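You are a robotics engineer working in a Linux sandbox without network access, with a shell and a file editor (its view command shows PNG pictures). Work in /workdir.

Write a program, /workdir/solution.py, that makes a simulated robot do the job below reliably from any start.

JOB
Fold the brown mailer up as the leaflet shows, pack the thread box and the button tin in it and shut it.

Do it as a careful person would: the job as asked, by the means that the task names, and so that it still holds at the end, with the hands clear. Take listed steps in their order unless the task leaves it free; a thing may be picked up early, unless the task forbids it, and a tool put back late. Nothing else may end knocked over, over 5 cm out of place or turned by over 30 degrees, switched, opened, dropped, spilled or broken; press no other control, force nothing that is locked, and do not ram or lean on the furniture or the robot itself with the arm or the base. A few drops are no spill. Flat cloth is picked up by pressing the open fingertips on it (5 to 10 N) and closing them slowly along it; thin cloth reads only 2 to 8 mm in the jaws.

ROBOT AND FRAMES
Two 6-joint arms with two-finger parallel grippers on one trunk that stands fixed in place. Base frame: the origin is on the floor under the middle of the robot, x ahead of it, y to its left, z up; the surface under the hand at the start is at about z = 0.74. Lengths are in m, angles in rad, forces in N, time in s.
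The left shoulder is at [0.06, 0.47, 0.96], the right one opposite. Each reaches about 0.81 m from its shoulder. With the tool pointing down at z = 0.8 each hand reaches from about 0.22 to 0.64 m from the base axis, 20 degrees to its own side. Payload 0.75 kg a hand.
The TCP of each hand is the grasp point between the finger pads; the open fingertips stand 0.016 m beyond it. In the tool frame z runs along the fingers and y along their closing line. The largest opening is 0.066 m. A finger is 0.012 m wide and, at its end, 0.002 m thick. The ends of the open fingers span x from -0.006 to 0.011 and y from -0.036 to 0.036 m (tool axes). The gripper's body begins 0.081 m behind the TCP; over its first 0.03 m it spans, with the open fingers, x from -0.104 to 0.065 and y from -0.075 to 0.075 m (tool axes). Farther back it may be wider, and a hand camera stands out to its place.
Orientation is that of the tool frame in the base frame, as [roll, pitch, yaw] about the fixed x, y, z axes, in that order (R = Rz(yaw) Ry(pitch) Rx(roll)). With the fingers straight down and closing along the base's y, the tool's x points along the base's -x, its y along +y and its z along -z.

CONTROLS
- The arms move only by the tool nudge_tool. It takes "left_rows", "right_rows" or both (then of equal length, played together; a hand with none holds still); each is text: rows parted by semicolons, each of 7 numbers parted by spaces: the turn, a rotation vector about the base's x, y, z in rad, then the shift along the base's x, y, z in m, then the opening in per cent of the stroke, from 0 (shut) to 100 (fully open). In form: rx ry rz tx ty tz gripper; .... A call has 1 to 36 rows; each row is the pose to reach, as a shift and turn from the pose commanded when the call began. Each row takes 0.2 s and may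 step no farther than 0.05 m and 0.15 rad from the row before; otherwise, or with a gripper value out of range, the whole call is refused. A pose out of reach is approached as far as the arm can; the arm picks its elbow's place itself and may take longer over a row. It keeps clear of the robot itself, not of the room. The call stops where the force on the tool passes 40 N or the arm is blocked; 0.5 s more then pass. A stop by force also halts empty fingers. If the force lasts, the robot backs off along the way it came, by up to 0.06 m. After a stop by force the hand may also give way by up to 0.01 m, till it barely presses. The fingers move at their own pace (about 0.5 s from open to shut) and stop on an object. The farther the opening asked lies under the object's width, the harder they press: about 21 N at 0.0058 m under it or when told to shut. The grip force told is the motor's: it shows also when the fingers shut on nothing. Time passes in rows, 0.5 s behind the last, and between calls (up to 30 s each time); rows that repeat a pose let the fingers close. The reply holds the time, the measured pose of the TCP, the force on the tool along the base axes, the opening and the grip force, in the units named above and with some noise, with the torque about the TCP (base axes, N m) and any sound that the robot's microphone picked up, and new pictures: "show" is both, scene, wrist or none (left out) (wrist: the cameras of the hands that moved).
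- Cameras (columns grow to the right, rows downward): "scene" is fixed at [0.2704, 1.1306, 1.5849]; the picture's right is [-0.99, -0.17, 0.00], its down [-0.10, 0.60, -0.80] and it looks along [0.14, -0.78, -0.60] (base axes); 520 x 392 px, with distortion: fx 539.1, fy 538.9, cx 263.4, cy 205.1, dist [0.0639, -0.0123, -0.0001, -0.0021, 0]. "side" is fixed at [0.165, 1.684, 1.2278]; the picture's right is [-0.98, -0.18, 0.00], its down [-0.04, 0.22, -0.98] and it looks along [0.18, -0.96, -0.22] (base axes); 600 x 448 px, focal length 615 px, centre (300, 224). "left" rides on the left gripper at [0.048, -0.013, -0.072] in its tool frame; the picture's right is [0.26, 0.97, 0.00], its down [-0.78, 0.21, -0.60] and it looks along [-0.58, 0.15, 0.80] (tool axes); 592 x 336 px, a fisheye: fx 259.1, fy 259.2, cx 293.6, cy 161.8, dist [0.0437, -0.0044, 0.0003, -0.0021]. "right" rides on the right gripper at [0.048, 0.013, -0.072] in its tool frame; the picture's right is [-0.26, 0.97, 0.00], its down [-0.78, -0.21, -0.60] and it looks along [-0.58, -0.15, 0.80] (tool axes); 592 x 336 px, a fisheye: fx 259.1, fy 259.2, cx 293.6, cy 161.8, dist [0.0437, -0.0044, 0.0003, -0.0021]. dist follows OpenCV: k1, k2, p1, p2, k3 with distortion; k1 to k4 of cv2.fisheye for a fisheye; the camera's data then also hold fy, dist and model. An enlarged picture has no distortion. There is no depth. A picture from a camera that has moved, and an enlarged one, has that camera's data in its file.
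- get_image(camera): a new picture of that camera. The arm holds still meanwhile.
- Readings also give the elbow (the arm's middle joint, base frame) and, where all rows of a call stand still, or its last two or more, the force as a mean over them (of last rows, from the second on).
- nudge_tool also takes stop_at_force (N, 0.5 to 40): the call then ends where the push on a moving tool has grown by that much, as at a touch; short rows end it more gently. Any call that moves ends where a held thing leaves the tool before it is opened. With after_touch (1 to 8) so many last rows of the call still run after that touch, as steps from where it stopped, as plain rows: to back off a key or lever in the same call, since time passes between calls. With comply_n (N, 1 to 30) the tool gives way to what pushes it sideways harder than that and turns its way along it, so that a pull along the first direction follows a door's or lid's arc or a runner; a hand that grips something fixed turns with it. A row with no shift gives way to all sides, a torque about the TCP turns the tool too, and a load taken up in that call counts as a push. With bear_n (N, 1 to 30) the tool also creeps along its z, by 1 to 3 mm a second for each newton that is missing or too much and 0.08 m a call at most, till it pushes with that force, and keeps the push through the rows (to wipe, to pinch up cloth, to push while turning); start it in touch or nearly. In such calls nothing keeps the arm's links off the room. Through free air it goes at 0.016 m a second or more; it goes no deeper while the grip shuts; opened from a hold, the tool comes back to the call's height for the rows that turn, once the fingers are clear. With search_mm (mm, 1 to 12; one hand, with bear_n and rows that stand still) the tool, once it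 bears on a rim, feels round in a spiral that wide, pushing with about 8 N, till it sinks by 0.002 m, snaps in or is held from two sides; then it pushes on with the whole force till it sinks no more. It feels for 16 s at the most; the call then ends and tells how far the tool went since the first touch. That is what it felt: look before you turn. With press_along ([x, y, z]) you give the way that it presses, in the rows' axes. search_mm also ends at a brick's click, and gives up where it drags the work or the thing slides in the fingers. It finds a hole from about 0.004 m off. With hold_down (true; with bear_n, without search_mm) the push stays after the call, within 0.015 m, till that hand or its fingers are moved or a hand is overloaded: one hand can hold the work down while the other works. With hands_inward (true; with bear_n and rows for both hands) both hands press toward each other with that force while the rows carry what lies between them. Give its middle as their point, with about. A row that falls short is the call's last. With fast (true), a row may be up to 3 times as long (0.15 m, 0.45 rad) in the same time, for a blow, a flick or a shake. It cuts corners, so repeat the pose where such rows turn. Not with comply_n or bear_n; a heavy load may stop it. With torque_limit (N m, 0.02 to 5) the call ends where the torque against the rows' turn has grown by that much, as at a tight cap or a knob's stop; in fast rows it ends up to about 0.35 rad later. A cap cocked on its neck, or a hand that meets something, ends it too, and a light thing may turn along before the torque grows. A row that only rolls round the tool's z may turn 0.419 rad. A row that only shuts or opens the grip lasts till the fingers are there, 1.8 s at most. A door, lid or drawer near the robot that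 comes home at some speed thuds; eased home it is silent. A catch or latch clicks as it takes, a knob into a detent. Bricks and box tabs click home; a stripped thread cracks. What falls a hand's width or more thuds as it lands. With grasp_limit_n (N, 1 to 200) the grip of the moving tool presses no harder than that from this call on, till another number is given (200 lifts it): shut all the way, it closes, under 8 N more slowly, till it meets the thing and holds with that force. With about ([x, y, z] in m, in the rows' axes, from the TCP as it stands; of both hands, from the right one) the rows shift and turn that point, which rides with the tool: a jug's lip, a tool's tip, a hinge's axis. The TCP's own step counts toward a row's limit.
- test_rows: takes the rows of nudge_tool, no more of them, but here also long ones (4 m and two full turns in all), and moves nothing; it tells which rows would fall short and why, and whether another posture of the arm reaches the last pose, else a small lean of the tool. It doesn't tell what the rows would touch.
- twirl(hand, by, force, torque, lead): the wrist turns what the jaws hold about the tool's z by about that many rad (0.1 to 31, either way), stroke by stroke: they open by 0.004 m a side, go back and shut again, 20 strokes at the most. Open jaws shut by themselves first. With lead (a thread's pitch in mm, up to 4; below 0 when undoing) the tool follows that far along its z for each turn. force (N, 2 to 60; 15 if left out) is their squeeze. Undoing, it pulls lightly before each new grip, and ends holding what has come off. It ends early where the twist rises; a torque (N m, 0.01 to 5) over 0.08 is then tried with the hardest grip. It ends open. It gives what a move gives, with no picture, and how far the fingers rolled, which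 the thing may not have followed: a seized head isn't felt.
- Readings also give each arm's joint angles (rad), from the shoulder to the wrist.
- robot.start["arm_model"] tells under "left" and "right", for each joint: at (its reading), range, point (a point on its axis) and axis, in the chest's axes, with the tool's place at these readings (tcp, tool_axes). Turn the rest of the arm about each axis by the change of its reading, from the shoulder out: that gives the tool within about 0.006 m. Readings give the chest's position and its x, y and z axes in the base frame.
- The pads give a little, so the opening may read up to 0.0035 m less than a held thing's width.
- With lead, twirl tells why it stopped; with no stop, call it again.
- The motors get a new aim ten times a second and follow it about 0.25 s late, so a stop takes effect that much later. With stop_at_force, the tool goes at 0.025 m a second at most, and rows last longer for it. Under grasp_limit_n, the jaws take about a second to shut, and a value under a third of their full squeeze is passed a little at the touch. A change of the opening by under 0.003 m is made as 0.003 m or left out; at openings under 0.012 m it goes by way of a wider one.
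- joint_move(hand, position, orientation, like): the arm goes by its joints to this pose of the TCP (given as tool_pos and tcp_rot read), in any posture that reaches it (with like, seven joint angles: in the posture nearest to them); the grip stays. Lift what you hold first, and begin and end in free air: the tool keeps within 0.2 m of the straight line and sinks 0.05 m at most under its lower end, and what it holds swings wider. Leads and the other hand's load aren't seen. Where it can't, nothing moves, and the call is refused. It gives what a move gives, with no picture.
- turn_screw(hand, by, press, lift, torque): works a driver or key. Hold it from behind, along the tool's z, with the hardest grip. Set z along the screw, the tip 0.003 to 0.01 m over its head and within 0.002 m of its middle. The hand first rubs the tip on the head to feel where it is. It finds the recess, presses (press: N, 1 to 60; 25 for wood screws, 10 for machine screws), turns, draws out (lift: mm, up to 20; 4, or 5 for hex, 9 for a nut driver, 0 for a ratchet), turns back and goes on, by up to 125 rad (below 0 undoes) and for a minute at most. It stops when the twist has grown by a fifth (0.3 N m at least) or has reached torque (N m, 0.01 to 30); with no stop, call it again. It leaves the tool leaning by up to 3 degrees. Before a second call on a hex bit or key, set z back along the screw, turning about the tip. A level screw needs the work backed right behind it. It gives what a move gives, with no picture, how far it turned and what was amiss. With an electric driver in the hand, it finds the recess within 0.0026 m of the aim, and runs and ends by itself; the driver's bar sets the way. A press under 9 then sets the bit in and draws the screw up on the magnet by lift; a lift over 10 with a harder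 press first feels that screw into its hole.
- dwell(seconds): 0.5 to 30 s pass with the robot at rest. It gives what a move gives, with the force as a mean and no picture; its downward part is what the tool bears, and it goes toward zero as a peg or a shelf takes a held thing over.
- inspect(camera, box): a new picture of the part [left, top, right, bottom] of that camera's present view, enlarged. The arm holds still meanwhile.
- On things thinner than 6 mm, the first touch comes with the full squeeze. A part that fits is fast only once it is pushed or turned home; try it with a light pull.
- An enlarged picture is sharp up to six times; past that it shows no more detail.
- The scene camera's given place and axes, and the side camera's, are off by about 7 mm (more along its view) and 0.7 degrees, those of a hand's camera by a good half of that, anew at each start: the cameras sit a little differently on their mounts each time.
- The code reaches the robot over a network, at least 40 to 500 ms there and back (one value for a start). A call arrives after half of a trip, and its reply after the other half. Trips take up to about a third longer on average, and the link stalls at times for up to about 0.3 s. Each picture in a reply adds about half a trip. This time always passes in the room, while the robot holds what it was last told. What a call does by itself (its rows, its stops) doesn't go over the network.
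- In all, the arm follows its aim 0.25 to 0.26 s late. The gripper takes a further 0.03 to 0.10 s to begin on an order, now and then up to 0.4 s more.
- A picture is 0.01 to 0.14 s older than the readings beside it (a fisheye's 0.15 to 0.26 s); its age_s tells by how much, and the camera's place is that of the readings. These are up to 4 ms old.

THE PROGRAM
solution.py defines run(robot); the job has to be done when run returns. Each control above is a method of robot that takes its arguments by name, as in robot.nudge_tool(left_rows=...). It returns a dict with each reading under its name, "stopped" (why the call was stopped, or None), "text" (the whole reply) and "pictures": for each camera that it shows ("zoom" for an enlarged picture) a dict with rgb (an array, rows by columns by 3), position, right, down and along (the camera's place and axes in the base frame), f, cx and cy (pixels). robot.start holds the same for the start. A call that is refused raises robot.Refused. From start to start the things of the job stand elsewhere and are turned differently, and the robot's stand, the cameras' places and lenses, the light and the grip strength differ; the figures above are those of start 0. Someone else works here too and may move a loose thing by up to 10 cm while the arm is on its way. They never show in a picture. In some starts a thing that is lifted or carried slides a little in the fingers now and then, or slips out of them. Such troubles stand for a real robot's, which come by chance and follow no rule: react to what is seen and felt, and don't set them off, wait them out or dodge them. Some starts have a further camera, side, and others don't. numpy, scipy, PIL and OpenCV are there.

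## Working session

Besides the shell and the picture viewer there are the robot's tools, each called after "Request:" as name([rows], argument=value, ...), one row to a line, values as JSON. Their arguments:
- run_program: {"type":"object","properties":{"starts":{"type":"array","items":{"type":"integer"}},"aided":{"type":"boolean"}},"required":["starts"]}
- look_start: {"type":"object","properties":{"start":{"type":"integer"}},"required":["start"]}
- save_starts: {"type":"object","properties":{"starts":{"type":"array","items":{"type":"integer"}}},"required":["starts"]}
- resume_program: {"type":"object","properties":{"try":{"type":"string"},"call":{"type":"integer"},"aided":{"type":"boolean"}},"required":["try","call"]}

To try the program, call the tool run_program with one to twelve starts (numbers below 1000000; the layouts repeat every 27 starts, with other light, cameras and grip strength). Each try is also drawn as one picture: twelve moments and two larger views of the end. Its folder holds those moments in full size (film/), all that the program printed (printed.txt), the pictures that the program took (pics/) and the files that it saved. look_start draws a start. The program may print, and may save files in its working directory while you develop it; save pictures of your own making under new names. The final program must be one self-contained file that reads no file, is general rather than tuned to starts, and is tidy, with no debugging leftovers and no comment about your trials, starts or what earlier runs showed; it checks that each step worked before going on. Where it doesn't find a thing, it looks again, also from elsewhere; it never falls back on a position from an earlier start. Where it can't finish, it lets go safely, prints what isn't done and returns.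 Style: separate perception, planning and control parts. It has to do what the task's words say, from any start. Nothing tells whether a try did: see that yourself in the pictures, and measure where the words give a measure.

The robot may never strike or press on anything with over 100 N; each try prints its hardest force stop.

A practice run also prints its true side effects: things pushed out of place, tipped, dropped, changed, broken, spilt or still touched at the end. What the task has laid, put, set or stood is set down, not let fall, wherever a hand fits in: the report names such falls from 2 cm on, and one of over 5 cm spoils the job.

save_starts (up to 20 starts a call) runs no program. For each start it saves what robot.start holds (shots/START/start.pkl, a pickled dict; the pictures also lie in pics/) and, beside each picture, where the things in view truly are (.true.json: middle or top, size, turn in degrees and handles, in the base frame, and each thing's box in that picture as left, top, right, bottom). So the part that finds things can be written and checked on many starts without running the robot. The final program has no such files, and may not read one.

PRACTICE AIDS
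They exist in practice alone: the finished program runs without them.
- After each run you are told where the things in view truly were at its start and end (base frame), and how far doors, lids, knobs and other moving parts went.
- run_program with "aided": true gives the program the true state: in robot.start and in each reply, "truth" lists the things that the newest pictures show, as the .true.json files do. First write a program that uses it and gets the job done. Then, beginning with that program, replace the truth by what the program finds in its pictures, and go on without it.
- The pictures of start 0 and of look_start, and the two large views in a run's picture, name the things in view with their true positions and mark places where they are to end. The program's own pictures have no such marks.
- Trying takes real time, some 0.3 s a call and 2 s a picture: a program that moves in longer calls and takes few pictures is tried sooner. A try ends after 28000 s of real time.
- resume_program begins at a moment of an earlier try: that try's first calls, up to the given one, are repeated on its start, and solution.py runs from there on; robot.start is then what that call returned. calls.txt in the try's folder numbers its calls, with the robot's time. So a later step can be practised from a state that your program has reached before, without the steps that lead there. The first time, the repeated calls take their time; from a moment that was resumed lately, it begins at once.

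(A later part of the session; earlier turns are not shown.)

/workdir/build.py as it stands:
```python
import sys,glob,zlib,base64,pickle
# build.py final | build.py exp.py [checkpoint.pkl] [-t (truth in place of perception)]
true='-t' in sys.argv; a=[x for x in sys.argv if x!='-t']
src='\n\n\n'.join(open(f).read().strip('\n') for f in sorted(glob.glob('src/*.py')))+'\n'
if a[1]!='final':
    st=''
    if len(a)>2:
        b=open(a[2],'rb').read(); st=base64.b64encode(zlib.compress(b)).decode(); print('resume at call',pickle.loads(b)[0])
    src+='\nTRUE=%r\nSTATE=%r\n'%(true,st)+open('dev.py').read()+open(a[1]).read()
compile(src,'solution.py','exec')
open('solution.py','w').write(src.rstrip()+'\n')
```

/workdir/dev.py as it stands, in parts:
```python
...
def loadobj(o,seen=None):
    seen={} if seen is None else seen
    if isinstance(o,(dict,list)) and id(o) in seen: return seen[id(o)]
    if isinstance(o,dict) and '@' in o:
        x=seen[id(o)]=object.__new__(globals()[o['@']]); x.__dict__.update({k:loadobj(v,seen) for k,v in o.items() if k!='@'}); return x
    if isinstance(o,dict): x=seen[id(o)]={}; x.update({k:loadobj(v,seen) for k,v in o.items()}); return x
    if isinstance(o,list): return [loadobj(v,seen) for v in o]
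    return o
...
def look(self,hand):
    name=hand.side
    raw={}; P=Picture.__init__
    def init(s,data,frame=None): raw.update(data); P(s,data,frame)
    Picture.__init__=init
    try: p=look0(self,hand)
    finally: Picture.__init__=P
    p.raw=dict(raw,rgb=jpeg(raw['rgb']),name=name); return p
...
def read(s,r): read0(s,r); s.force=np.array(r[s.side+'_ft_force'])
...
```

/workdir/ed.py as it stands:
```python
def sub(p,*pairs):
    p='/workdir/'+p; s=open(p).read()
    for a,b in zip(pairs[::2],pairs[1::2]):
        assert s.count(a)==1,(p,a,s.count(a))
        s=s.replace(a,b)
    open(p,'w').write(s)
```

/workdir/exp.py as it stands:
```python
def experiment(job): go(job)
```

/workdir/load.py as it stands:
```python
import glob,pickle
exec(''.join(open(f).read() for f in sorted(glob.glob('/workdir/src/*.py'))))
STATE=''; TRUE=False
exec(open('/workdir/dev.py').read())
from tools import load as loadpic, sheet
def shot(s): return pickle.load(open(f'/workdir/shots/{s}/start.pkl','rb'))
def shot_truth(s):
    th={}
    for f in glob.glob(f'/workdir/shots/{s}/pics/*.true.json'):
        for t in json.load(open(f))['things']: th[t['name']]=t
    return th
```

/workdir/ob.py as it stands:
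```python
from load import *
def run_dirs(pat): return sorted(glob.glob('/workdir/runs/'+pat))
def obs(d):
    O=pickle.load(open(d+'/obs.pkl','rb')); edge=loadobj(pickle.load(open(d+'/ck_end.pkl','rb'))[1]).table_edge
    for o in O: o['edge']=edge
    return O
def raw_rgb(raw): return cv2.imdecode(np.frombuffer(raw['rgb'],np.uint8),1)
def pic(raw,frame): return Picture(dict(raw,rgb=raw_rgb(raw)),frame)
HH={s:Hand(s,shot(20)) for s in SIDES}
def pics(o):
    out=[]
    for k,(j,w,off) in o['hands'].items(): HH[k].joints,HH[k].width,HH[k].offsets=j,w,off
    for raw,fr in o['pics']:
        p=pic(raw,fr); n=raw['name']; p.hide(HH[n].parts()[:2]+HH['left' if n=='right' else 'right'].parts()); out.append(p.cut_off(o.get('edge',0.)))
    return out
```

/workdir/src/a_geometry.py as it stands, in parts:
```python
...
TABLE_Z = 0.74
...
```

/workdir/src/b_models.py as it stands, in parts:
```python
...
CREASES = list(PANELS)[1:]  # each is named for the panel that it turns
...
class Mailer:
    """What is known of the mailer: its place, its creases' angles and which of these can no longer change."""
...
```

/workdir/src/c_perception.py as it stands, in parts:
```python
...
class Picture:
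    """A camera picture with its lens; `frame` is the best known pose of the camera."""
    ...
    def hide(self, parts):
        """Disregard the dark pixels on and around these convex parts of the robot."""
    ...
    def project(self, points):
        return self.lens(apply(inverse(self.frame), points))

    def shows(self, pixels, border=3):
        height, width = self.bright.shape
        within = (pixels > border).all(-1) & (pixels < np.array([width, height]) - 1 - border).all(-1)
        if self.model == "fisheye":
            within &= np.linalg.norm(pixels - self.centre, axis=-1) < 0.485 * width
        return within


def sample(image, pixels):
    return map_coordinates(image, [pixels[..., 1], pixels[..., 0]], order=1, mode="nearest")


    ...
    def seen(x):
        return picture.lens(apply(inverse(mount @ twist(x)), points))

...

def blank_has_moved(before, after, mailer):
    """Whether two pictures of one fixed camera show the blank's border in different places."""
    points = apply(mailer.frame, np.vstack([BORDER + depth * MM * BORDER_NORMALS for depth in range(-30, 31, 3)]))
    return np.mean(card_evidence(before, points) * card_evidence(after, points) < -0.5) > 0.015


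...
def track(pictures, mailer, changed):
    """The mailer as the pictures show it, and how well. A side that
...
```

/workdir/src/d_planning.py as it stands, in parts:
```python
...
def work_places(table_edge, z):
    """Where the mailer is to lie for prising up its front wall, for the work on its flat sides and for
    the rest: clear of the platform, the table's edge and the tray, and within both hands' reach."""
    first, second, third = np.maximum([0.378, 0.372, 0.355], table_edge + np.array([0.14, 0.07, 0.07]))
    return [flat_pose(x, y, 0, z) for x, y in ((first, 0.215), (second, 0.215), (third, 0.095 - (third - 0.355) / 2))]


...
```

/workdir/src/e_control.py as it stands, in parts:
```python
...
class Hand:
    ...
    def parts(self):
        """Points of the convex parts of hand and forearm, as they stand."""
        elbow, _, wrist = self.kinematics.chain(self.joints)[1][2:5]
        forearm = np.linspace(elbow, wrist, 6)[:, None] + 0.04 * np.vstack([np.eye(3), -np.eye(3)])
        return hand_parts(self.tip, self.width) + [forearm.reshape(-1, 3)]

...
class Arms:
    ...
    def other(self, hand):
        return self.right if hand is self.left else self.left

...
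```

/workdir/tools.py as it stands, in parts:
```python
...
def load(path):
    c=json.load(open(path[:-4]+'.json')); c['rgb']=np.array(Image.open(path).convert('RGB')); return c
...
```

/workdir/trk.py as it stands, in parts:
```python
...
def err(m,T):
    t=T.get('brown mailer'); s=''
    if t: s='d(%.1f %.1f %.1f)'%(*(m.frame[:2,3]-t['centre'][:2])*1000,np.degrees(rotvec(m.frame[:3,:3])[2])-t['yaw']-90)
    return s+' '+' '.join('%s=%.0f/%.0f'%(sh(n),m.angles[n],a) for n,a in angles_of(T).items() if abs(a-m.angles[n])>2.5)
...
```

```bash
cd /workdir && cat > te.py <<'EOF'
from ob import *
import sys
for d in run_dirs(sys.argv[1]):
    try: O=obs(d)
    except Exception as e: continue
    o=O[0]; t=o['truth'].get('brown mailer')
    xs=np.arange(0.08,0.42,0.002); ys=np.arange(-0.35,0.5,0.01)
    G=np.stack([*np.meshgrid(xs,ys,indexing='ij'),np.full((len(xs),len(ys)),TABLE_Z)],-1)
    res=[]
    for o2 in O[:1]+O[6:7]+O[-6:-5]:
        r=[]
        for p in pics(dict(o2,edge=0.0)):
            px=p.project(G); seen=p.shows(px)&(sample(p.hidden,px)==0)
            blue=(sample(p.tint,px)<0.12)&(sample(p.bright,px)>70)&seen
            share=blue.sum(1)/np.maximum(seen.sum(1),1); k=np.argmax(np.convolve(blue.sum(1),[1,1,1,-1,-1,-1],'same')[:-4])
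            r.append('%.0f'%(xs[k]*1000))
        res.append(','.join(r))
    print(d[-12:],'edge %.0f'%(o['edge']*1000),'truth-100: %.0f'%(t['centre'][0]*1000-100) if t else '','cal-100: %.0f'%(o['frame'][0,3]*1000-100),res)
EOF
python3 te.py '086*'; python3 te.py '076*'; python3 te.py '072*'
```

```text
086_start217 edge 222 truth-100: 213 cal-100: 213 ['204,208', '274', '256']
086_start227 edge 249 truth-100: 242 cal-100: 242 ['256,258', '278', '268']
086_start230 edge 192 truth-100: 196 cal-100: 193 ['200,206', '284', '262']
086_start236 edge 219 truth-100: 235 cal-100: 235 ['256,258', '278', '264']
086_start243 edge 246 truth-100: 254 cal-100: 250 ['254,254', '274', '254']
086_start248 edge 204 truth-100: 200 cal-100: 196 ['208,200', '276', '262']
086_start250 edge 222 truth-100: 228 cal-100: 226 ['206,216', '288', '268']
086_start255 edge 303 truth-100: 301 cal-100: 300 ['306,302', '304', '304,302']
086_start261 edge 291 truth-100: 272 cal-100: 266 ['252,250', '280', '272']
086_start266 edge 144 truth-100: 150 cal-100: 150 ['168,174', '278', '264']
086_start269 edge 285 truth-100: 293 cal-100: 297 ['308,310', '306', '308,312']
086_start272 edge 264 truth-100: 268 cal-100: 268 ['264,260', '300', '266']
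076_start108 edge 258 truth-100: 254 cal-100: 249 ['252,252', '282', '264']
076_start109 edge 210 truth-100: 213 cal-100: 213 ['212,208', '270', '280,278']
076_start111 edge 285 truth-100: 273 cal-100: 274 ['266,270', '282', '260']
076_start113 edge 204 truth-100: 200 cal-100: 197 ['210,198', '278', '264']
076_start115 edge 228 truth-100: 228 cal-100: 228 ['210,222', '274', '260']
076_start116 edge 312 truth-100: 304 cal-100: 298 ['300,296', '296', '304']
076_start119 edge 222 truth-100: 242 cal-100: 242 ['258,256', '280', '256,258']
076_start120 edge 303 truth-100: 301 cal-100: 300 ['304,306', '304', '304']
076_start122 edge 180 truth-100: 196 cal-100: 192 ['252,266', '376', '278']
076_start128 edge 228 truth-100: 235 cal-100: 236 ['258,260', '278', '270']
076_start131 edge 162 truth-100: 150 cal-100: 151 ['166,180', '288,284', '264']
076_start134 edge 303 truth-100: 293 cal-100: 296 ['306,310', '306', '308']
/072_start10 edge 201 truth-100: 198 cal-100: 198 ['208,204', '282', '270']
/072_start11 edge 234 truth-100: 242 cal-100: 243 ['260,258', '282', '262,258']
/072_start19 edge 219 truth-100: 211 cal-100: 215 ['212,210', '276', '270']
/072_start21 edge 261 truth-100: 254 cal-100: 256 ['262,258', '284', '260']
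/072_start22 edge 189 truth-100: 186 cal-100: 186 ['208,204', '282', '264']
/072_start24 edge 255 truth-100: 253 cal-100: 243 ['248,246', '276', '264']
/072_start25 edge 204 truth-100: 210 cal-100: 204 ['200,202', '278', '258']
/072_start26 edge 297 truth-100: 293 cal-100: 296 ['310,310', '306', '310,308']
s/072_start4 edge 147 truth-100: 140 cal-100: 142 ['178,174', '282,282', '256,248']
s/072_start9 edge 207 truth-100: 209 cal-100: 209 ['208,208', '284', '270']
```

```bash
cd /workdir && cat raw.py; ls runs/086_start269/pics | head -12; ls runs/086_start269/pics | wc -l; python3 -c "
import pickle
L=pickle.load(open('runs/086_start269/log.pkl','rb'))
print([(e['call'],e['kw'].get('camera')) for e in L[:40] if e['fn']=='get_image'])"; grep -n "table_edge" src/*.py | cut -c1-170
```

```text
# raw.py RUN_startN call... : enlarged crops of the pictures of the observations at these calls
from ob import *
import sys
ims=[]; O=obs('runs/'+sys.argv[1])
for o in O:
    if str(o['call']) in sys.argv[2:]:
        for raw,fr in o['pics']: ims.append(cv2.resize(raw_rgb(raw)[:230,130:470],None,fx=2,fy=2,interpolation=cv2.INTER_CUBIC))
sheet(ims,'v/a.png',min(3,len(ims)) if len(ims)!=4 else 2)
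000_left.json
000_left.png
000_right.json
000_right.png
000_scene.json
000_scene.png
000_side.json
000_side.png
004_scene.json
004_scene.png
005_left.json
005_left.png
196
[(4, 'scene'), (5, 'left'), (6, 'right'), (8, 'left'), (10, 'left'), (12, 'left'), (14, 'left'), (16, 'left'), (18, 'left'), (21, 'right'), (23, 'right'), (25, 'right'), (27, 'right'), (29, 'right'), (31, 'right'), (33, 'scene'), (36, 'left'), (37, 'right')]
src/c_perception.py:35:    def cut_off(self, table_edge):
src/c_perception.py:37:        corners = np.array([(0, -0.7, 0), (0, 0.9, 0), (-0.5, 0.9, 0), (-0.5, -0.7, 0)]) + (table_edge, 0, TABLE_Z)
src/c_perception.py:388:def locate(picture, good, table_edge):
src/c_perception.py:401:        if gaps.min() > 15 or len(border) < 10 or x < table_edge:
src/d_planning.py:172:def work_places(table_edge, z):
src/d_planning.py:175:    first, second, third = np.maximum([0.378, 0.372, 0.355], table_edge + np.array([0.14, 0.07, 0.07]))
src/g_job.py:22:        self.places, self.table_edge = None, None
src/g_job.py:41:            self.table_edge = self.table_edge or mailer.frame[0, 3] - 0.1
src/g_job.py:45:                self.places = work_places(self.table_edge, mailer.frame[2, 3])
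src/g_job.py:73:            pictures += [self.arms.look(hand).cut_off(self.table_edge) for hand in hands]
src/g_job.py:90:        frame, share = max((locate(picture, good, self.table_edge) for picture in pictures), key=lambda fit: fit[1])
src/g_job.py:99:        guesses = good.frame, locate(self.arms.look_over_scene(), good, self.table_edge)[0]
```

```bash
cd /workdir && cat > te.py <<'EOF'
from ob import *
import sys,json
from PIL import Image
def rest_pics(d):
    L=pickle.load(open(d+'/log.pkl','rb')); job=loadobj(pickle.load(open(d+'/ck_end.pkl','rb'))[1]); out=[]
    for e in [e for e in L if e['fn']=='get_image' and e['kw']['camera']!='scene'][:2]:
        c=e['kw']['camera']; f=d+'/pics/%03d_%s'%(e['call'],c); j=json.load(open(f+'.json'))
        for h in job.arms.hands.values(): h.read(e['r'])
        h=job.arms.hands[c]; p=Picture(dict(j,rgb=np.array(Image.open(f+'.png').convert('RGB'))),h.camera); p.hide(h.parts()[:2]+job.arms.other(h).parts()); out.append(p)
    return out,job
def profile(pictures):
    xs=np.arange(0.1,0.42,0.002); G=np.stack([*np.meshgrid(xs,np.arange(-0.4,0.55,0.01),indexing='ij')],-1); G=np.dstack([G,np.full(G.shape[:2],TABLE_Z)])
    n=0
    for p in pictures:
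        px=p.project(G); n=n+(p.shows(px)&(sample(p.hidden,px)==0)&(np.abs(sample(p.tint,px))<0.15)&(sample(p.bright,px)>70)).sum(1)
    return xs,n
if __name__=='__main__':
  for d in run_dirs(sys.argv[1]):
    P,job=rest_pics(d); xs,n=profile(P); o=obs(d)[0]; t=o['truth'].get('brown mailer')
    print(d[-12:],'%.0f'%(t['centre'][0]*1000-100),' '.join('%2d'%v for v in n[10:130:3]),'| %.0f'%(1000*xs[np.argmax(n[3:]-n[:-3])+2]))
EOF
python3 te.py '086*'; python3 te.py '076*'
```

```text
Traceback (most recent call last):
  File "/workdir/te.py", line 19, in <module>
    P,job=rest_pics(d); xs,n=profile(P); o=obs(d)[0]; t=o['truth'].get('brown mailer')
          ~~~~~~~~~^^^
  File "/workdir/te.py", line 8, in rest_pics
    for h in job.arms.hands.values(): h.read(e['r'])
                                      ~~~~~~^^^^^^^^
  File "<string>", line 111, in read
  File "<string>", line 1074, in read
KeyError: 'left_joint angles'
Traceback (most recent call last):
  File "/workdir/te.py", line 19, in <module>
    P,job=rest_pics(d); xs,n=profile(P); o=obs(d)[0]; t=o['truth'].get('brown mailer')
          ~~~~~~~~~^^^
  File "/workdir/te.py", line 8, in rest_pics
    for h in job.arms.hands.values(): h.read(e['r'])
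                                      ~~~~~~^^^^^^^^
  File "<string>", line 111, in read
  File "<string>", line 1074, in read
KeyError: 'left_joint angles'
```

```bash
cd /workdir && sed -i "s/for h in job.arms.hands.values(): h.read(e\['r'\])/for h in job.arms.hands.values(): h.joints,h.width=e['hands'][h.side]['joints'],.066/" te.py && python3 te.py '086*'; python3 te.py '076*'
```

```text
086_start217 213  0  0  0  0  0  0  0  0  0  0  0  0  0  0  0 41 41 39 36 33 31 30 29 30 26 29 29 24 25 30 33 35 37 42 43 47 49 50 56 61 | 208
086_start227 242  0  0  0  0  0  0  0  0  0  0  0  0  0  0  0  0  0  0  0  0  0  0  0 29 28 27 27 25 24 26 27 28 30 33 36 38 40 42 45 48 | 256
086_start230 196  0  0  0  0  0  0  0  0  0  0  0  0  0  0 31 34 35 36 38 38 40 43 44 43 44 47 46 47 46 47 42 38 35 34 35 38 40 42 44 45 | 202
086_start236 235  0  0  0  0  0  0  0  0  0  0  0  0  0  0  0  0  0  1  2  4  4  0  0 33 30 31 32 33 33 33 37 39 41 38 40 45 51 51 50 52 | 256
086_start243 254  0  0  0  0  0  0  0  0  0  0  0  0  0  0  0  0  0  0  0  5  0  0 30 57 56 56 56 52 48 46 46 46 52 56 62 60 54 48 41 40 | 252
086_start248 200  0  0  0  0  0  0  0  0  0  0  0  0  0  0  7 18 22 23 24 25 27 29 32 34 38 37 36 34 31 27 29 36 43 48 54 55 54 55 52 51 | 210
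086_start250 228  0  0  0  0  0  0  0  0  0  0  0  0  0  0 24 36 55 57 60 58 52 51 50 48 47 47 47 48 48 47 46 45 42 41 40 40 39 42 45 47 | 212
086_start255 301  0  0  0  0  0  0  0  0  0  0  0  0  0  0  0  0  0  0  0  0  0  0  1  0  0  2  2  1  0  0  0 47 37 33 33 32 38 42 39 42 | 302
086_start261 272  0  0  0  0  0  0  0  0  0  0  0  0  0  0  0  0  0  0  0  0  0  0 55 66 66 66 60 55 58 60 62 61 62 67 67 66 64 62 53 48 | 252
086_start266 150  0  0  0  0  0  0  0  0  1 13 16 19 22 24 26 29 33 35 38 41 45 47 52 56 58 54 52 48 45 37 36 36 39 41 46 51 64 67 67 64 | 334
086_start269 293  0  0  0  0  0  0  0  0  0  0  0  0  0  0  0  0  0  0  0  0  0  0  0  0  6  3  4  6  6  0  1  0 65 59 52 48 45 46 46 48 | 310
086_start272 268  0  0  0  0  0  0  0  0  0  0  0  0  0  0  0  0  0  1  2  4  7  0  0 39 64 60 50 43 41 42 44 48 53 59 65 70 76 73 68 66 | 258
076_start108 254  0  0  0  0  0  0  0  0  0  0  0  0  0  0  0  0  0  0  0 12  0  0 15 56 54 50 48 46 44 43 41 42 47 50 54 53 47 42 40 36 | 254
076_start109 213  0  0  0  0  0  0  0  0  0  0  0  0  0  0  0 21 35 28 25 26 23 21 20 24 21 21 19 13 15 17 18 19 24 25 24 24 30 34 39 46 | 212
076_start111 273  0  0  0  0  0  0  0  0  0  0  0  0  0  0  0  0  0  0  0  0  1  0  0 18 76 67 59 57 55 57 56 53 54 58 63 68 72 67 58 52 | 262
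076_start113 200  0  0  0  0  0  0  0  0  0  0  0  0  0  0  6 21 22 22 23 25 26 28 30 35 39 33 27 25 22 20 20 31 44 45 53 52 56 55 54 55 | 206
076_start115 228  0  0  0  0  0  0  0  0  0  0  0  0  1  0  0 55 60 65 71 69 68 67 69 69 70 72 75 87 85 72 66 65 61 59 56 56 63 63 59 53 | 210
076_start116 304  0  0  0  0  0  0  0  0  0  0  0  0  0  0  0  0  0  0  0  0  0  0  4  9  5  2  0  0  0  0 46 51 51 52 54 52 45 46 46 43 | 300Traceback (most recent call last):
  File "/workdir/te.py", line 19, in <module>
    P,job=rest_pics(d); xs,n=profile(P); o=obs(d)[0]; t=o['truth'].get('brown mailer')
          ~~~~~~~~~^^^
  File "/workdir/te.py", line 7, in rest_pics
    c=e['kw']['camera']; f=d+'/pics/%03d_%s'%(e['call'],c); j=json.load(open(f+'.json'))
                                                                        ~~~~^^^^^^^^^^^
FileNotFoundError: [Errno 2] No such file or directory: '/workdir/runs/076_start119/pics/005_left.json'
```

```bash
cd /workdir && python3 - <<'EOF'
from ed import sub
sub('src/c_perception.py','''def blank_has_moved(''','''def find_table_edge(pictures):
    """The x from which the table's own colour shows, beyond its rim."""
    xs = np.arange(0.1, 0.42, 0.002)
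    grid = np.stack(np.meshgrid(xs, np.arange(-0.4, 0.55, 0.01), TABLE_Z, indexing="ij"), -1)[:, :, 0]
    counts = np.zeros(len(xs))
    for picture in pictures:
        pixels = picture.project(grid)
        tint, bright, hidden = (sample(image, pixels) for image in (picture.tint, picture.bright, picture.hidden))
        counts += (picture.shows(pixels) & (np.abs(tint) < 0.15) & (bright > 70) & (hidden == 0)).sum(1)
    return xs[np.cumsum(counts - 0.3 * np.percentile(counts, 80)).argmin()] + 0.002


def blank_has_moved(''')
sub('src/g_job.py','''            self.table_edge = self.table_edge or mailer.frame[0, 3] - 0.1
''','','''                self.places = work_places(''','''                self.table_edge = find_table_edge([arms.look(hand) for hand in arms.hands.values()])
                self.places = work_places(''')
sub('src/d_planning.py','np.array([0.14, 0.07, 0.07])','np.array([0.133, 0.064, 0.064])')
EOF
cat load.py | head -20; cat > te2.py <<'EOF'
from te import *
for d in run_dirs(sys.argv[1]):
    try: P,job=rest_pics(d)
    except Exception as e: continue
    print(d[-3:],'%.0f/%.0f'%(find_table_edge(P)*1000,job.table_edge*1000),end='; ')
EOF
for r in 086 076 072 069; do python3 te2.py "$r*"; echo; done
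python3 - <<'EOF'
import os; os.chdir('/workdir')
import sys; sys.path.insert(0,'/workdir')
from trk import *
O=obs('runs/086_start269')
for k in (10,15,22,31,37,40,43,46,49,52):
    o=O[k]; r=[]
    for e in (.285,.308,.312):
        o['edge']=e; M=Mailer(o['frame'],{n:o['angles'][n] for n in CREASES},o.get('fixed',())); m,q=track(pics(o),M,o['changed']); r.append('%.2f'%q)
    print(k,len(o['pics']),r,err(m,o['truth']))
EOF
```

```text
import glob,pickle
exec(''.join(open(f).read() for f in sorted(glob.glob('/workdir/src/*.py'))))
STATE=''; TRUE=False
exec(open('/workdir/dev.py').read())
from tools import load as loadpic, sheet
def shot(s): return pickle.load(open(f'/workdir/shots/{s}/start.pkl','rb'))
def shot_truth(s):
    th={}
    for f in glob.glob(f'/workdir/shots/{s}/pics/*.true.json'):
        for t in json.load(open(f))['things']: th[t['name']]=t
    return th
217 206/222; 227 258/249; 230 202/192; 236 254/219; 243 252/246; 248 210/204; 250 204/222; 255 304/303; 261 250/291; 266 180/144; 269 308/285; 272 258/264; 
108 252/258; 109 210/210; 111 258/285; 113 208/204; 115 208/228; 116 298/312; 120 306/303; 122 204/180; 128 254/228; 134 308/303; 
t10 206/201; t11 258/234; t19 212/219; t21 260/261; t22 210/189; t24 248/255; t26 308/297; rt4 220/147; rt9 210/207; 
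t10 204/201; t13 256/246; t15 248/276; t16 256/249; t17 256/267; t18 252/294; rt2 256/264; rt4 218/144; rt9 210/207; 
10 2 ['0.68', '0.74', '0.81'] d(4.5 0.6 -0.5) 
15 1 ['0.68', '0.98', '0.99'] d(5.8 0.8 -0.8) 
22 1 ['0.67', '0.90', '0.85'] d(5.5 1.3 -0.3) LFE=89/95
31 1 ['0.56', '0.82', '0.82'] d(2.5 -1.8 0.2) LFE=84/94 LBE=94/90 RFE=78/86
37 1 ['0.55', '0.87', '0.87'] d(2.7 -0.6 -0.4) LFE=84/94 LBE=93/90 RFE=78/86
40 1 ['0.57', '0.95', '0.95'] d(3.5 -0.8 -0.8) LFE=84/94 LBE=93/90 RFE=78/86
43 1 ['0.67', '0.98', '0.97'] d(3.4 -1.6 -0.3) LFE=84/94 LBE=93/90 RT=84/93 RI=96/86
46 2 ['0.56', '0.99', '0.99'] d(3.8 -0.5 -0.4) LFE=84/94 RT=84/93 RI=96/86
49 2 ['0.56', '0.97', '0.98'] d(4.2 -1.0 -0.4) LFE=84/94 LBE=92/90 RT=84/93 RI=96/86
52 2 ['0.58', '0.88', '0.88'] d(3.0 -1.0 -0.5) LBE=87/90 RT=84/93 RI=96/86
```

```bash
cd /workdir && python3 - <<'EOF'
from ed import sub
sub('src/c_perception.py','''.argmin()] + 0.002''','''.argmin()] + 0.005''')
sub('src/d_planning.py','np.array([0.133, 0.064, 0.064])','np.array([0.13, 0.06, 0.06])')
EOF
python3 - <<'EOF'
import os; os.chdir('/workdir')
import sys; sys.path.insert(0,'/workdir')
from trk import *
for r in ('072_start4','086_start266','076_start131','072_start22'):
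  O=obs('runs/'+r)
  for k in (0,1):
    o=O[k]; res=[]
    for e in (.15,.225):
        o['edge']=e; M=Mailer(o['frame'],{n:o['angles'][n] for n in CREASES},o.get('fixed',())); m,q=track(pics(o),M,o['changed']); res.append('%.2f %s'%(q,err(m,o['truth'])))
    print(r,k,len(o['pics']),res)
EOF
cp -r src src_bak15; python3 build.py exp.py; python3 lint.py
```

```text
072_start4 0 2 ['0.93 d(1.0 1.5 0.8) ', '1.00 d(0.9 1.4 0.8) ']
072_start4 1 2 ['0.99 d(0.6 0.9 0.6) ', '0.99 d(0.6 0.9 0.6) ']
086_start266 0 2 ['0.87 d(-0.5 -2.3 -0.7) ', '0.99 d(-0.6 -2.2 -0.8) ']
086_start266 1 2 ['0.92 d(-1.5 -2.1 -0.9) ', '0.99 d(-1.4 -2.1 -0.9) ']
076_start131 0 2 ['0.89 d(1.0 -4.4 -0.8) ', '1.00 d(1.0 -4.5 -0.8) ']
076_start131 1 2 ['0.99 d(1.0 -4.5 -0.5) ', '0.99 d(1.0 -4.5 -0.5) ']
072_start22 0 2 ['0.98 d(0.5 0.1 0.7) ', '0.99 d(0.5 0.1 0.7) ']
072_start22 1 2 ['0.99 d(-0.4 0.4 -0.1) ', '0.99 d(-0.4 0.4 -0.1) ']
unused [('run', 2126), ('hold_flat', 1364), ('hold_floor', 1367), ('hold_front', 1370), ('hold_side', 1375), ('hold_ear', 1380)]
triple blank []
```

```bash
cd /workdir && cat src/f_skills.py
```

```text
# ---------------------------------------------------------------- control: the moves on the mailer
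# Points are in mm and attitudes in degrees, in the mailer's frame.

class Skills:
    def __init__(self, arms, mailer):
        self.arms, self.mailer = arms, mailer
        self.last_grasp, self.wing_scale = None, dict.fromkeys(SIDES, 1.0)

    def travel(self, hand, tip, width=None):
        if width is not None:
            hand.grip = 100 * width * MM / OPENING
        self.arms.travel(hand, tip, self.mailer)

    def park(self, hand):
        self.travel(hand, rest_pose(hand))

    def follow(self, hand, stops, **options):
        """Go through pairs of a pose and an opening in mm."""
        self.arms.move(hand, *(tip for tip, _ in stops), widths=[width * MM for _, width in stops], **options)

    # Holding the mailer

    def touch_down(self, hand, hold, force):
        """Bear on the flat card with the shut fingers; `hold` is a spot, a lean and a spin."""
        high, over, down = way_down(self.mailer, hold)
        self.travel(hand, high, 0)
        self.arms.move(hand, over)
        self.arms.settle(hand)
        self.arms.move(hand, down, speed=0.02)
        self.arms.press(hand, force / 2)
        self.arms.press(hand, force)

    def pinch(self, hand, force, *way):
        """Come down over a wall and take it by its faces."""
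        self.travel(hand, drawn_back(way[0], 0.045), 32)
        self.arms.settle(hand)
        self.arms.move(hand, *way, speed=0.06)
        self.arms.set_grip(hand, 0, grasp_limit_n=force)
        if hand.width < 0.6 * MM:
            raise Failure("the fingers shut on nothing")

    def hold_flat(self, hand):
        self.touch_down(hand, flat_hold(hand, self.mailer), 13)

    def hold_floor(self, hand):
        self.touch_down(hand, ((18, -68), (-22, -37), 165), 13)

    def hold_front(self, hand):
        """Take the front wall, which sets it upright."""
        self.pinch(hand, 15, *(front_grasp(hand, self.mailer, angle) for angle in (self.mailer.angles["front"], 90)))
        self.mailer.angles["front"] = 88

    def hold_side(self, hand):
        """Take a finished side wall and bear down on it."""
        self.pinch(hand, FULL_GRIP, side_grasp(hand, self.mailer))
        self.arms.press(hand, 12)

    def hold_ear(self, hand):
        """Take a back ear and bear down on it, which draws the back wall upright."""
        mailer, side, name = self.mailer, SIDES[hand.side], f"{hand.side} back ear"

        def grasp(angle):  # the ear turned a little outward leaves room for the other hand
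            ear = mailer.moved_with(name, {"back": 90, name: 90}, {"back": angle, name: 78})
            return ear.tool((20, 84.8 * side, 28), (-32, 0), -180 * side)

        self.pinch(hand, FULL_GRIP, grasp(mailer.angles["back"]))
        hand.push = -12 * UP
        self.arms.move(hand, grasp(93), speed=0.01)
        mailer.angles["back"] = 89

    def let_go(self, hand):
        """Stop bearing down, open the fingers if they hold anything, and draw back."""
        arms = self.arms
        hand.push = np.zeros(3)
        if hand.width > 0.6 * MM:
            arms.play({hand: [hand.aim]})
            arms.set_grip(hand, max(hand.width + 4 * MM, 0.026))
        if hand.goal[2, 3] < TABLE_Z + 15 * MM:
            arms.move(hand, shifted(hand.goal, 15 * MM * UP), speed=0.04)
        arms.move(hand, drawn_back(hand.goal, 0.055))

    def withdraw(self, hand):
        """Get a hand clear of the work from wherever it stands; it keeps a good that it carries."""
        try:
            if len(hand.load):
                self.arms.move(hand, shifted(hand.goal, 0.05 * UP), speed=0.05)
            elif hand.goal[2, 3] < TABLE_Z + 0.2:
                self.let_go(hand)
        except Failure:
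            self.arms.anchor(hand)

    def drag(self, target):
        """Slide the flat blank along the table under the fingertips; it takes both hands to turn it."""
        arms, mailer = self.arms, self.mailer
        holds = drag_holds(arms.hands.values(), mailer, target)
        for hand in arms.hands.values():
            if hand in holds:
                self.touch_down(hand, holds[hand], 9)
            else:
                self.park(hand)
        ends = {hand: target @ inverse(mailer.frame) @ hand.goal for hand in holds}
        for hand, end in ends.items():
            way = (end - hand.goal)[:3, 3]
            hand.push += 3 * way / max(np.linalg.norm(way), 0.02)
        arms.move_together(ends, 0.05)
        mailer.frame = target
        for hand in ends:
            self.let_go(hand)

    def slide(self, hand, target):
        """Slide the mailer to a place by the wall that the hand pinches, and bear down on it there."""
        arms, mailer = self.arms, self.mailer
        hand.push = np.zeros(3)
        arms.move(hand, target @ inverse(mailer.frame) @ hand.goal, speed=0.05)
        arms.settle(hand, UP)
        arms.press(hand, 10)
        mailer.frame = target

    def slip_under(self, hand, way, rise, tilt):
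        """The other hand lifts and tilts the mailer by its front wall while this one slips a finger under the card."""
        arms, holder = self.arms, self.arms.other(hand)
        self.travel(hand, way[0], 66)
        arms.move(hand, way[1])
        arms.settle(hand)
        held, trim, holder.push = holder.goal, holder.trim, np.zeros(3)
        roll = self.mailer.frame[:3, 0] * SIDES[hand.side] * np.radians(tilt)
        arms.move(holder, shifted(turn_about(held[:3, 3], roll) @ held, rise * MM * UP), speed=0.03)
        arms.settle(holder)
        arms.move(hand, *way[2:], speed=0.05)
        holder.trim = trim
        arms.move(holder, held, speed=0.03)
        arms.press(holder, 10)

    # Front and back wall

    def prise_front(self, hand):
        """Raise the flat front wall by its edge: one finger closes on the edge, the other bears
        on the floor behind the crease, and the hand turns about that one."""
        arms, mailer = self.arms, self.mailer
        near, far = -1, 1

        def tool(finger, u, z, turn):
            return mailer.tool((u, 24, z), (turn, 0), -90, finger * hand.width / 2 / MM)

        def height(finger):
            return apply(inverse(mailer.frame) @ hand.tip, [0, finger * hand.width / 2, 0])[2] / MM

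        self.travel(hand, mailer.tool((-84, 24, 50), (-4, 0), -90), 66)
        arms.move(hand, tool(near, -117, 6.5, -4), speed=0.06)
        arms.settle(hand)
        arms.move(hand, tool(near, -117, -3, -4), speed=0.02)
        table = height(near)
        arms.move(hand, tool(near, -116, table + 0.5, -4), tool(near, -109.5, table + 0.5, -4), speed=0.015)
        arms.settle(hand, UP)
        lean, pivot = -2.4, table + 3
        for _ in range(4):
            hand.aim = hand.joints_for(tool(far, -43.5, pivot, lean))
            arms.press(hand, 11, far, 2 * mailer.frame[:3, 0])
            pivot = height(far)
            step = pivot - height(near)
            if 2.3 < step < 3.3:
                break
            lean -= np.degrees((2.9 - step) * MM / OPENING)
        arms.set_grip(hand, 50 * MM, grasp_limit_n=5)
        if hand.width > 56 * MM:
            for rock in (0.7, 0):
                arms.play({hand: [hand.joints_for(tool(far, -43.5, pivot, lean + rock))] * 2})
            arms.move(hand, tool(far, -43.5, pivot, lean + 8), speed=0.015)
            lean = 40
            arms.move(hand, tool(far, -43.5, pivot, lean), speed=0.025)
            mailer.angles["front"] = 19
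        hand.push = np.zeros(3)
        arms.move(hand, tool(far, -47, pivot + 15, lean), speed=0.06)
        hand.grip = 100.0
        arms.move(hand, tool(far, -55, pivot + 55, 0))

    def fold_front(self, hand):
        """Sweep the front wall far past the right angle at which it is to rest, and hold it till the crease sets."""
        def fingers(*way):
            return [self.mailer.tool((u, -32, z), (0, 21), -90, -33.3) for u, z in way]

        self.travel(hand, *fingers((-118, 60)), 66)
        self.arms.move(hand, *fingers((-118, 20)))
        self.arms.settle(hand)
        self.arms.move(hand, *fingers((-118, 6), (-108, 8), (-98, 22), (-85, 34), (-72, 42), (-55, 47), (-36, 45),
                                      (-23, 36)), speed=0.04)
        self.arms.move(hand, *fingers((-13, 23)), speed=0.004)  # the ears' corners rub on the sides and give way slowly
        self.arms.wait(7)
        self.arms.move(hand, *fingers((-30, 42), (-55, 50), (-70, 55)), speed=0.05)
        self.arms.move(hand, *fingers((-70, 100)))
        self.mailer.angles.update({"front": 83, "left front ear": -8, "right front ear": -8})

    def slip_under_lid(self, hand):
        self.slip_under(hand, [self.mailer.tool((150, v, z), (0, 55), 0, 33.3)
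                               for v, z in ((155, 45), (144, 7), (70, 5))], 36, 8)

    def lift_back(self, hand):
        """With a finger under the lid, raise it and the back wall half way."""
        def finger(angle, v, lean, spin):
            return self.mailer.tool(behind_back_wall(angle, 93, v, 2.5), lean, spin, 33.3)

        way = [finger(*stop) for stop in ((8, 64, (0, 55), 0), (15, 56, (0, 55), -5), (30, 55, (0, 55), -20),
                                          (50, 55, (0, 55), -40), (70, 55, (0, 55), -60), (85, 58, (8, 52), -78))]
        self.arms.move(hand, *way, speed=0.05)
        self.arms.wait(4)
        self.arms.move(hand, way[4], way[3], finger(28, 55, (0, 55), -25), finger(28, 150, (0, 55), -25))
        self.mailer.angles["back"] = 42

    def fold_back(self, hand):
        """Push the raised back wall over by the lid, and hold it till the crease sets."""
        def fingers(*way):
            return [self.mailer.tool(behind_back_wall(angle, radius, v, 4), lean, spin)
                    for angle, radius, v, lean, spin in way]

        over = fingers((25, 95, 50, (20, 55), -60), (55, 95, 50, (20, 55), -60), (75, 95, 50, (25, 50), -70),
                       (92, 93, 50, (28, 40), -80), (105, 90, 50, (25, 25), -90), (122, 87, 50, (15, 18), -90),
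                       (135, 76, 45, (8, 15), -90))
        away = fingers((138, 56, 45, (8, 15), -90), (120, 72, 50, (15, 18), -90), (105, 85, 50, (25, 25), -90),
                       (80, 85, 50, (35, 35), -90), (65, 85, 50, (35, 40), -90), (65, 85, 150, (25, 35), -90))
        self.travel(hand, *fingers((25, 95, 150, (20, 55), -60)), 0)
        self.arms.move(hand, *over, speed=0.09)
        self.arms.move(hand, *fingers((141, 62, 40, (5, 12), -90), (143, 52, 40, (0, 10), -90)), speed=0.04)
        for _ in range(5):  # the ears' corners now rub on the sides, and only give way to a steady push
            hand.aim = hand.joints.copy()
            self.arms.press(hand, 13, aside=-8 * self.mailer.frame[:3, 0])
            self.arms.wait(2)
            if (hand.tip - self.mailer.frame)[2, 3] < 33 * MM:
                break
        self.arms.wait(5)
        hand.push = np.zeros(3)
        self.arms.move(hand, *away)
        self.mailer.angles.update({"back": 87, "left back ear": -16, "right back ear": -16})

    def nudge_back(self, hand):
        """Straddle a flat wing and push the back wall upright by the lid; let it come back gently."""
        finger = partial(astride_wing, hand, self.mailer)
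        behind = 68 + 120 * np.tan(np.radians(90 - self.mailer.angles["back"]))
        self.travel(hand, finger(behind, 150), 66)
        self.arms.move(hand, finger(behind, 66))
        self.arms.move(hand, finger(44, 66), speed=0.04)
        self.arms.move(hand, finger(75, 66), speed=0.02)
        self.arms.move(hand, finger(90, 70), finger(90, 150))

    def lay_wing_back(self, hand):
        """Push a wing that stands a little forward out of the side's way."""
        finger = partial(astride_wing, hand, self.mailer)
        self.travel(hand, finger(85, 160), 66)
        self.arms.move(hand, finger(85, 112))
        self.arms.settle(hand)
        self.arms.move(hand, finger(122, 112), speed=0.04)
        self.arms.move(hand, finger(95, 112), finger(95, 160))
        self.mailer.angles[f"{hand.side} wing"] = 0

    # Ears and sides

    def fold_ear(self, hand, end):
        """Push an ear round with the shut fingers, far past the right angle at which it is to rest."""
        arms, mailer, name = self.arms, self.mailer, f"{hand.side} {end} ear"
        beside = partial(beside_ear, hand, mailer, end)
        start, gap = np.clip(mailer.angles[name], -30, 0), 27 if end == "back" else 20
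        self.travel(hand, beside(start, 70, gap), 0)
        arms.move(hand, beside(start, 38, gap))
        arms.settle(hand)
        arms.move(hand, *map(beside, (start, 10, 35, 60, 90, 120, 140, 158)), speed=0.06)
        arms.wait(3)
        arms.move(hand, beside(140), beside(115), beside(85), beside(75, 38, 10), speed=0.08)
        mailer.angles.update({name: 88, "back": min(mailer.angles["back"], 76)})
        arms.move(hand, drawn_back(hand.goal, 0.06))

    def raise_side(self, hand):
        """Slip one open finger under a side and swing it upright."""
        side = SIDES[hand.side]

        def fingers(*way):
            spots = [radius * np.array([np.cos(np.radians(angle)), np.sin(np.radians(angle))]) for radius, angle in way]
            return [self.mailer.tool((-12, side * (88.2 + out), z), (0, 42 * side), 0, 33.3 * side) for out, z in spots]

        self.slip_under(hand, fingers((150, 16), (138, 6), (126, 5), (111, 4)), 18, 3.5)
        self.arms.move(hand, *fingers((105, 15), (98, 30), (95, 50), (92, 75), (88, 96)), speed=0.08)
        self.arms.wait(3)
        self.arms.move(hand, *fingers((92, 80), (110, 55), (150, 40)))
        self.mailer.angles[f"{hand.side} outer"] = 48

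    def push_side_over(self, hand):
        """Push a raised side over its ears with the inner finger, and go down astride it."""
        finger = partial(astride_side, hand, self.mailer)
        self.travel(hand, *finger(200, 72, 66, 20))
        self.follow(hand, [finger(130, 85, 66, 12), finger(90, 92, 66, 5), finger(66, 97, 66), finger(54, 94, 66)],
                    speed=0.07)
        self.follow(hand, [finger(44, 78, 66), finger(42, 61, 66), finger(45, 46, 58), finger(54, 31, 42)], speed=0.04)

    def catch_side(self, hand):
        """Get astride a side that has sprung back: the outer finger sets it upright, then the inner one folds it."""
        finger = partial(outside_side, hand, self.mailer)
        self.travel(hand, *finger(139, 75, 66, 1))
        self.follow(hand, [finger(137, 37, 66, 1)], speed=0.05, grasp_limit_n=FULL_GRIP)
        self.arms.settle(hand)
        self.follow(hand, [finger(119, 34, 66, 1), finger(106, 39, 66, 1), finger(96, 43, 62, 0.7),
                           finger(94, 43, 50, 0.3), finger(95, 42, 47, 0), finger(96, 31, 42, 0)], speed=0.03)

    def squeeze_side(self, hand):
        """Squeeze the two walls of a side together, from astride it."""
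        finger = partial(astride_side, hand, self.mailer)
        self.follow(hand, [finger(60, 20, 32), finger(65, 11, 25, 0, -4)], speed=0.03)
        hand.grip = 0.0
        self.arms.move(hand, finger(80, 11.5, 9.5, 0, 3)[0], speed=0.012, grasp_limit_n=FULL_GRIP)

    def loosen_side(self, hand, leave=False):
        """Let a squeezed side spring half way back, and get astride it for another try or else leave it."""
        hand.push = np.zeros(3)
        onward = [(47, 58, 66), (70, 85, 66), (70, 110, 66)] if leave else [(54, 31, 42)]
        way = [astride_side(hand, self.mailer, *stop) for stop in ((62, 24, 30), (54, 33, 42), (45, 46, 58), *onward)]
        self.follow(hand, way, speed=0.03, grasp_limit_n=FULL_GRIP)

    def stroke_side(self, hand):
        """Stroke a rolled side downward under a light grip, which draws its tab into the slot."""
        arms, side = self.arms, SIDES[hand.side]
        high, low = (self.mailer.tool((-10, side * 85, z), (-8, 0), -180 * side) for z in (32, 21))
        hand.push = np.zeros(3)
        arms.set_grip(hand, 0.014)
        arms.move(hand, high, speed=0.05)
        arms.set_grip(hand, 0, grasp_limit_n=14)
        hand.push = -16 * UP
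        arms.move(hand, low, speed=0.01)

    def press_side(self, hand):
        """Press the top of a rolled side level, which sets its tab deep in the slot."""
        def over(z):
            return astride_side(hand, self.mailer, 82, z, 4)

        self.follow(hand, [over(72)], grasp_limit_n=FULL_GRIP)
        self.arms.settle(hand)
        self.follow(hand, [over(60)], speed=0.02)
        self.arms.press(hand, 10)
        self.arms.wait(3)
        hand.push = np.zeros(3)
        self.follow(hand, [over(100)])

    # Goods

    def pick_up(self, hand, good):
        arms, grasp = self.arms, choose_grasp(hand, good, self.mailer)
        self.travel(hand, shifted(grasp, 0.035 * UP), 66)
        arms.settle(hand)
        arms.move(hand, grasp, speed=0.05)
        arms.set_grip(hand, good.size[1] + 4 * MM)
        arms.set_grip(hand, 0, grasp_limit_n=10)
        if not good.fills(hand.width):
            raise Failure(f"the fingers missed the {good.name}")
        hand.load, self.last_grasp = apply(inverse(grasp) @ good.frame, good.rims), grasp
        arms.move(hand, shifted(grasp, 0.05 * UP))

    def put_back(self, hand):
        """Set the held good down where it was picked up."""
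        self.travel(hand, shifted(self.last_grasp, 0.05 * UP))
        self.arms.move(hand, self.last_grasp, speed=0.04)
        hand.load = NO_LOAD
        self.arms.set_grip(hand, OPENING)
        self.arms.move(hand, shifted(self.last_grasp, 0.06 * UP))

    def put_in(self, hand, good):
        """Set the held good down on the mailer's floor, right of its middle."""
        arms = self.arms

        def over(rise, u=0):
            return self.mailer.tool((u, -22, 8.5 + rise), (-17, -3), 180)

        def check_grip():
            if not len(hand.load):
                raise Failure(f"the {good.name} slipped from the fingers")

        check_grip()
        self.travel(hand, over(90, -22))
        check_grip()
        for rise, speed in ((70, 0.1), (10, 0.07)):
            arms.move(hand, over(rise), speed=speed)
            arms.settle(hand)
            check_grip()
        arms.move(hand, over(-2), speed=0.02)
        arms.set_grip(hand, good.size[1] + 6 * MM)
        hand.load, good.frame = NO_LOAD, self.mailer.frame @ pose(position=(0, -22 * MM, CARD / 2))
        arms.move(hand, over(65))

    def push_left(self, hand):
        """Make room for the second good: the opening fingers slide the first one to the left."""
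        def spot(v, z, roll):
            return self.mailer.tool((0, v, z), (-17, -roll), 180)

        self.travel(hand, spot(-52, 72, 0), 0)
        self.arms.move(hand, spot(-52, 9, 0))
        self.follow(hand, [(spot(-17, 9, 4), 66)], speed=0.025, grasp_limit_n=FULL_GRIP)
        self.follow(hand, [(spot(-22, 15, 4), 55), (spot(-22, 85, 6), 55)])

    # Lid

    def fold_wing(self, hand):
        """Sweep a wing round with one finger, then squeeze it toward the lid with both. Too far out the finger slips
        off, and too near the crease it only bends the lid; so it goes in stages that make up for the arm's give."""
        side, lid = SIDES[hand.side], self.mailer.moved_with("lid", {"back": 90}, self.mailer.angles)
        scale = np.clip(self.wing_scale[hand.side], 0.7, 1.2)
        self.wing_scale[hand.side] = 0.88 * scale  # for another try

        def fingers(*way):
            return [(lid.tool((51.5 - ahead, side * (76.8 + outward), 113), (0, 60 * side), -90 * side,
                              -side * width / 2), width) for ahead, outward, width in way]

        self.travel(hand, *fingers((-20, 85, 50))[0])
        self.follow(hand, fingers((-19, 38 * scale, 50)))
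        self.arms.settle(hand)
        self.follow(hand, fingers((0, 38 * scale, 50)), speed=0.04, grasp_limit_n=FULL_GRIP)
        for k, (ahead, outward) in enumerate(((21, 34), (31, 26), (38, 15), (40, 3), (39, -8), (36, -18))):
            hand.push = -1.5 * lid.frame[:3, :3] @ unit(np.array([outward, side * ahead, 0]))
            self.follow(hand, fingers((ahead * scale, outward * scale, 40 * scale + 12)), speed=0.04)
            if k and (hand.goal - hand.tip)[:3, 3] @ unit(hand.push) > 10 * MM:
                self.wing_scale[hand.side] = 1.12 * scale
                raise Failure(f"the {hand.side} wing does not give way")
            hand.correct(np.zeros(3))
        hand.push, gap = np.zeros(3), 20 * min(scale, 1)
        self.follow(hand, fingers((27.5, -25, 33), (gap - 3.5, -30.5, gap)), speed=0.025)
        self.arms.wait(8)
        self.follow(hand, fingers((31, -18, 38), (38, -4, 48), (39, 17, 50), (51, 55, 50)), speed=0.06)
        self.mailer.angles[f"{hand.side} wing"] = 87

    def fold_tuck(self, hand):
        """Pinch the tuck flap from the side and turn it about its crease."""
        arms, mailer = self.arms, self.mailer

        def grasp(angle):
            tuck = mailer.moved_with("tuck", {"back": 90}, {**mailer.angles, "tuck": angle})
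            return tuck.tool((51.5, -55, 189), (0, -88), -90)

        now = mailer.angles["tuck"]
        self.pinch(hand, FULL_GRIP, grasp(now))
        arms.move(hand, *map(grasp, np.linspace(now, 110, 6)[1:]), speed=0.06)
        arms.wait(4)
        arms.move(hand, grasp(85), grasp(65), speed=0.08)
        mailer.angles["tuck"] = 61
        arms.set_grip(hand, 0.03)
        arms.move(hand, drawn_back(hand.goal, 0.065))

    def shut_lid(self, hand):
        """Take lid and tuck flap across their corner, lead the flap in behind the front wall and press the lid down."""
        mailer = self.mailer

        def on_tuck(lid, tuck, width, rise=0):
            return mailer.tool(corner_spots(lid, tuck, 32)[0] + rise * UP, (15, 10), -90, -width / 2), width

        def on_both(lid, tuck):
            front, rear = corner_spots(lid, tuck)
            return mailer.tool((front + rear) / 2, (90 - lid - tuck / 2, 0), -90), np.linalg.norm(front - rear)

        self.travel(hand, *on_tuck(0, 60, 66, 30))
        self.arms.settle(hand)
        self.follow(hand, [on_tuck(0, 65, 66), on_tuck(6, 90, 60), on_tuck(14, 104, 48), on_both(22, 114)], speed=0.035)
        self.follow(hand, [on_both(35, 120), on_both(50, 120), on_both(60, 120), on_both(68, 118)], speed=0.035)
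        self.follow(hand, [on_lid(mailer, 72, 28, 50), on_lid(mailer, 80, 15)], speed=0.03)
        self.press_lid(hand)

    def press_lid(self, hand):
        """Press the lid down with one finger, and hold it till its crease sets."""
        self.arms.move(hand, on_lid(self.mailer, 92, 5)[0], speed=0.03)
        self.arms.press(hand, 6, 1)
        self.arms.wait(8)
        hand.push = np.zeros(3)
        self.arms.move(hand, shifted(hand.goal, 0.06 * UP), speed=0.04)
        self.mailer.angles.update(dict.fromkeys(("lid", "tuck", "left wing", "right wing"), 90))
```

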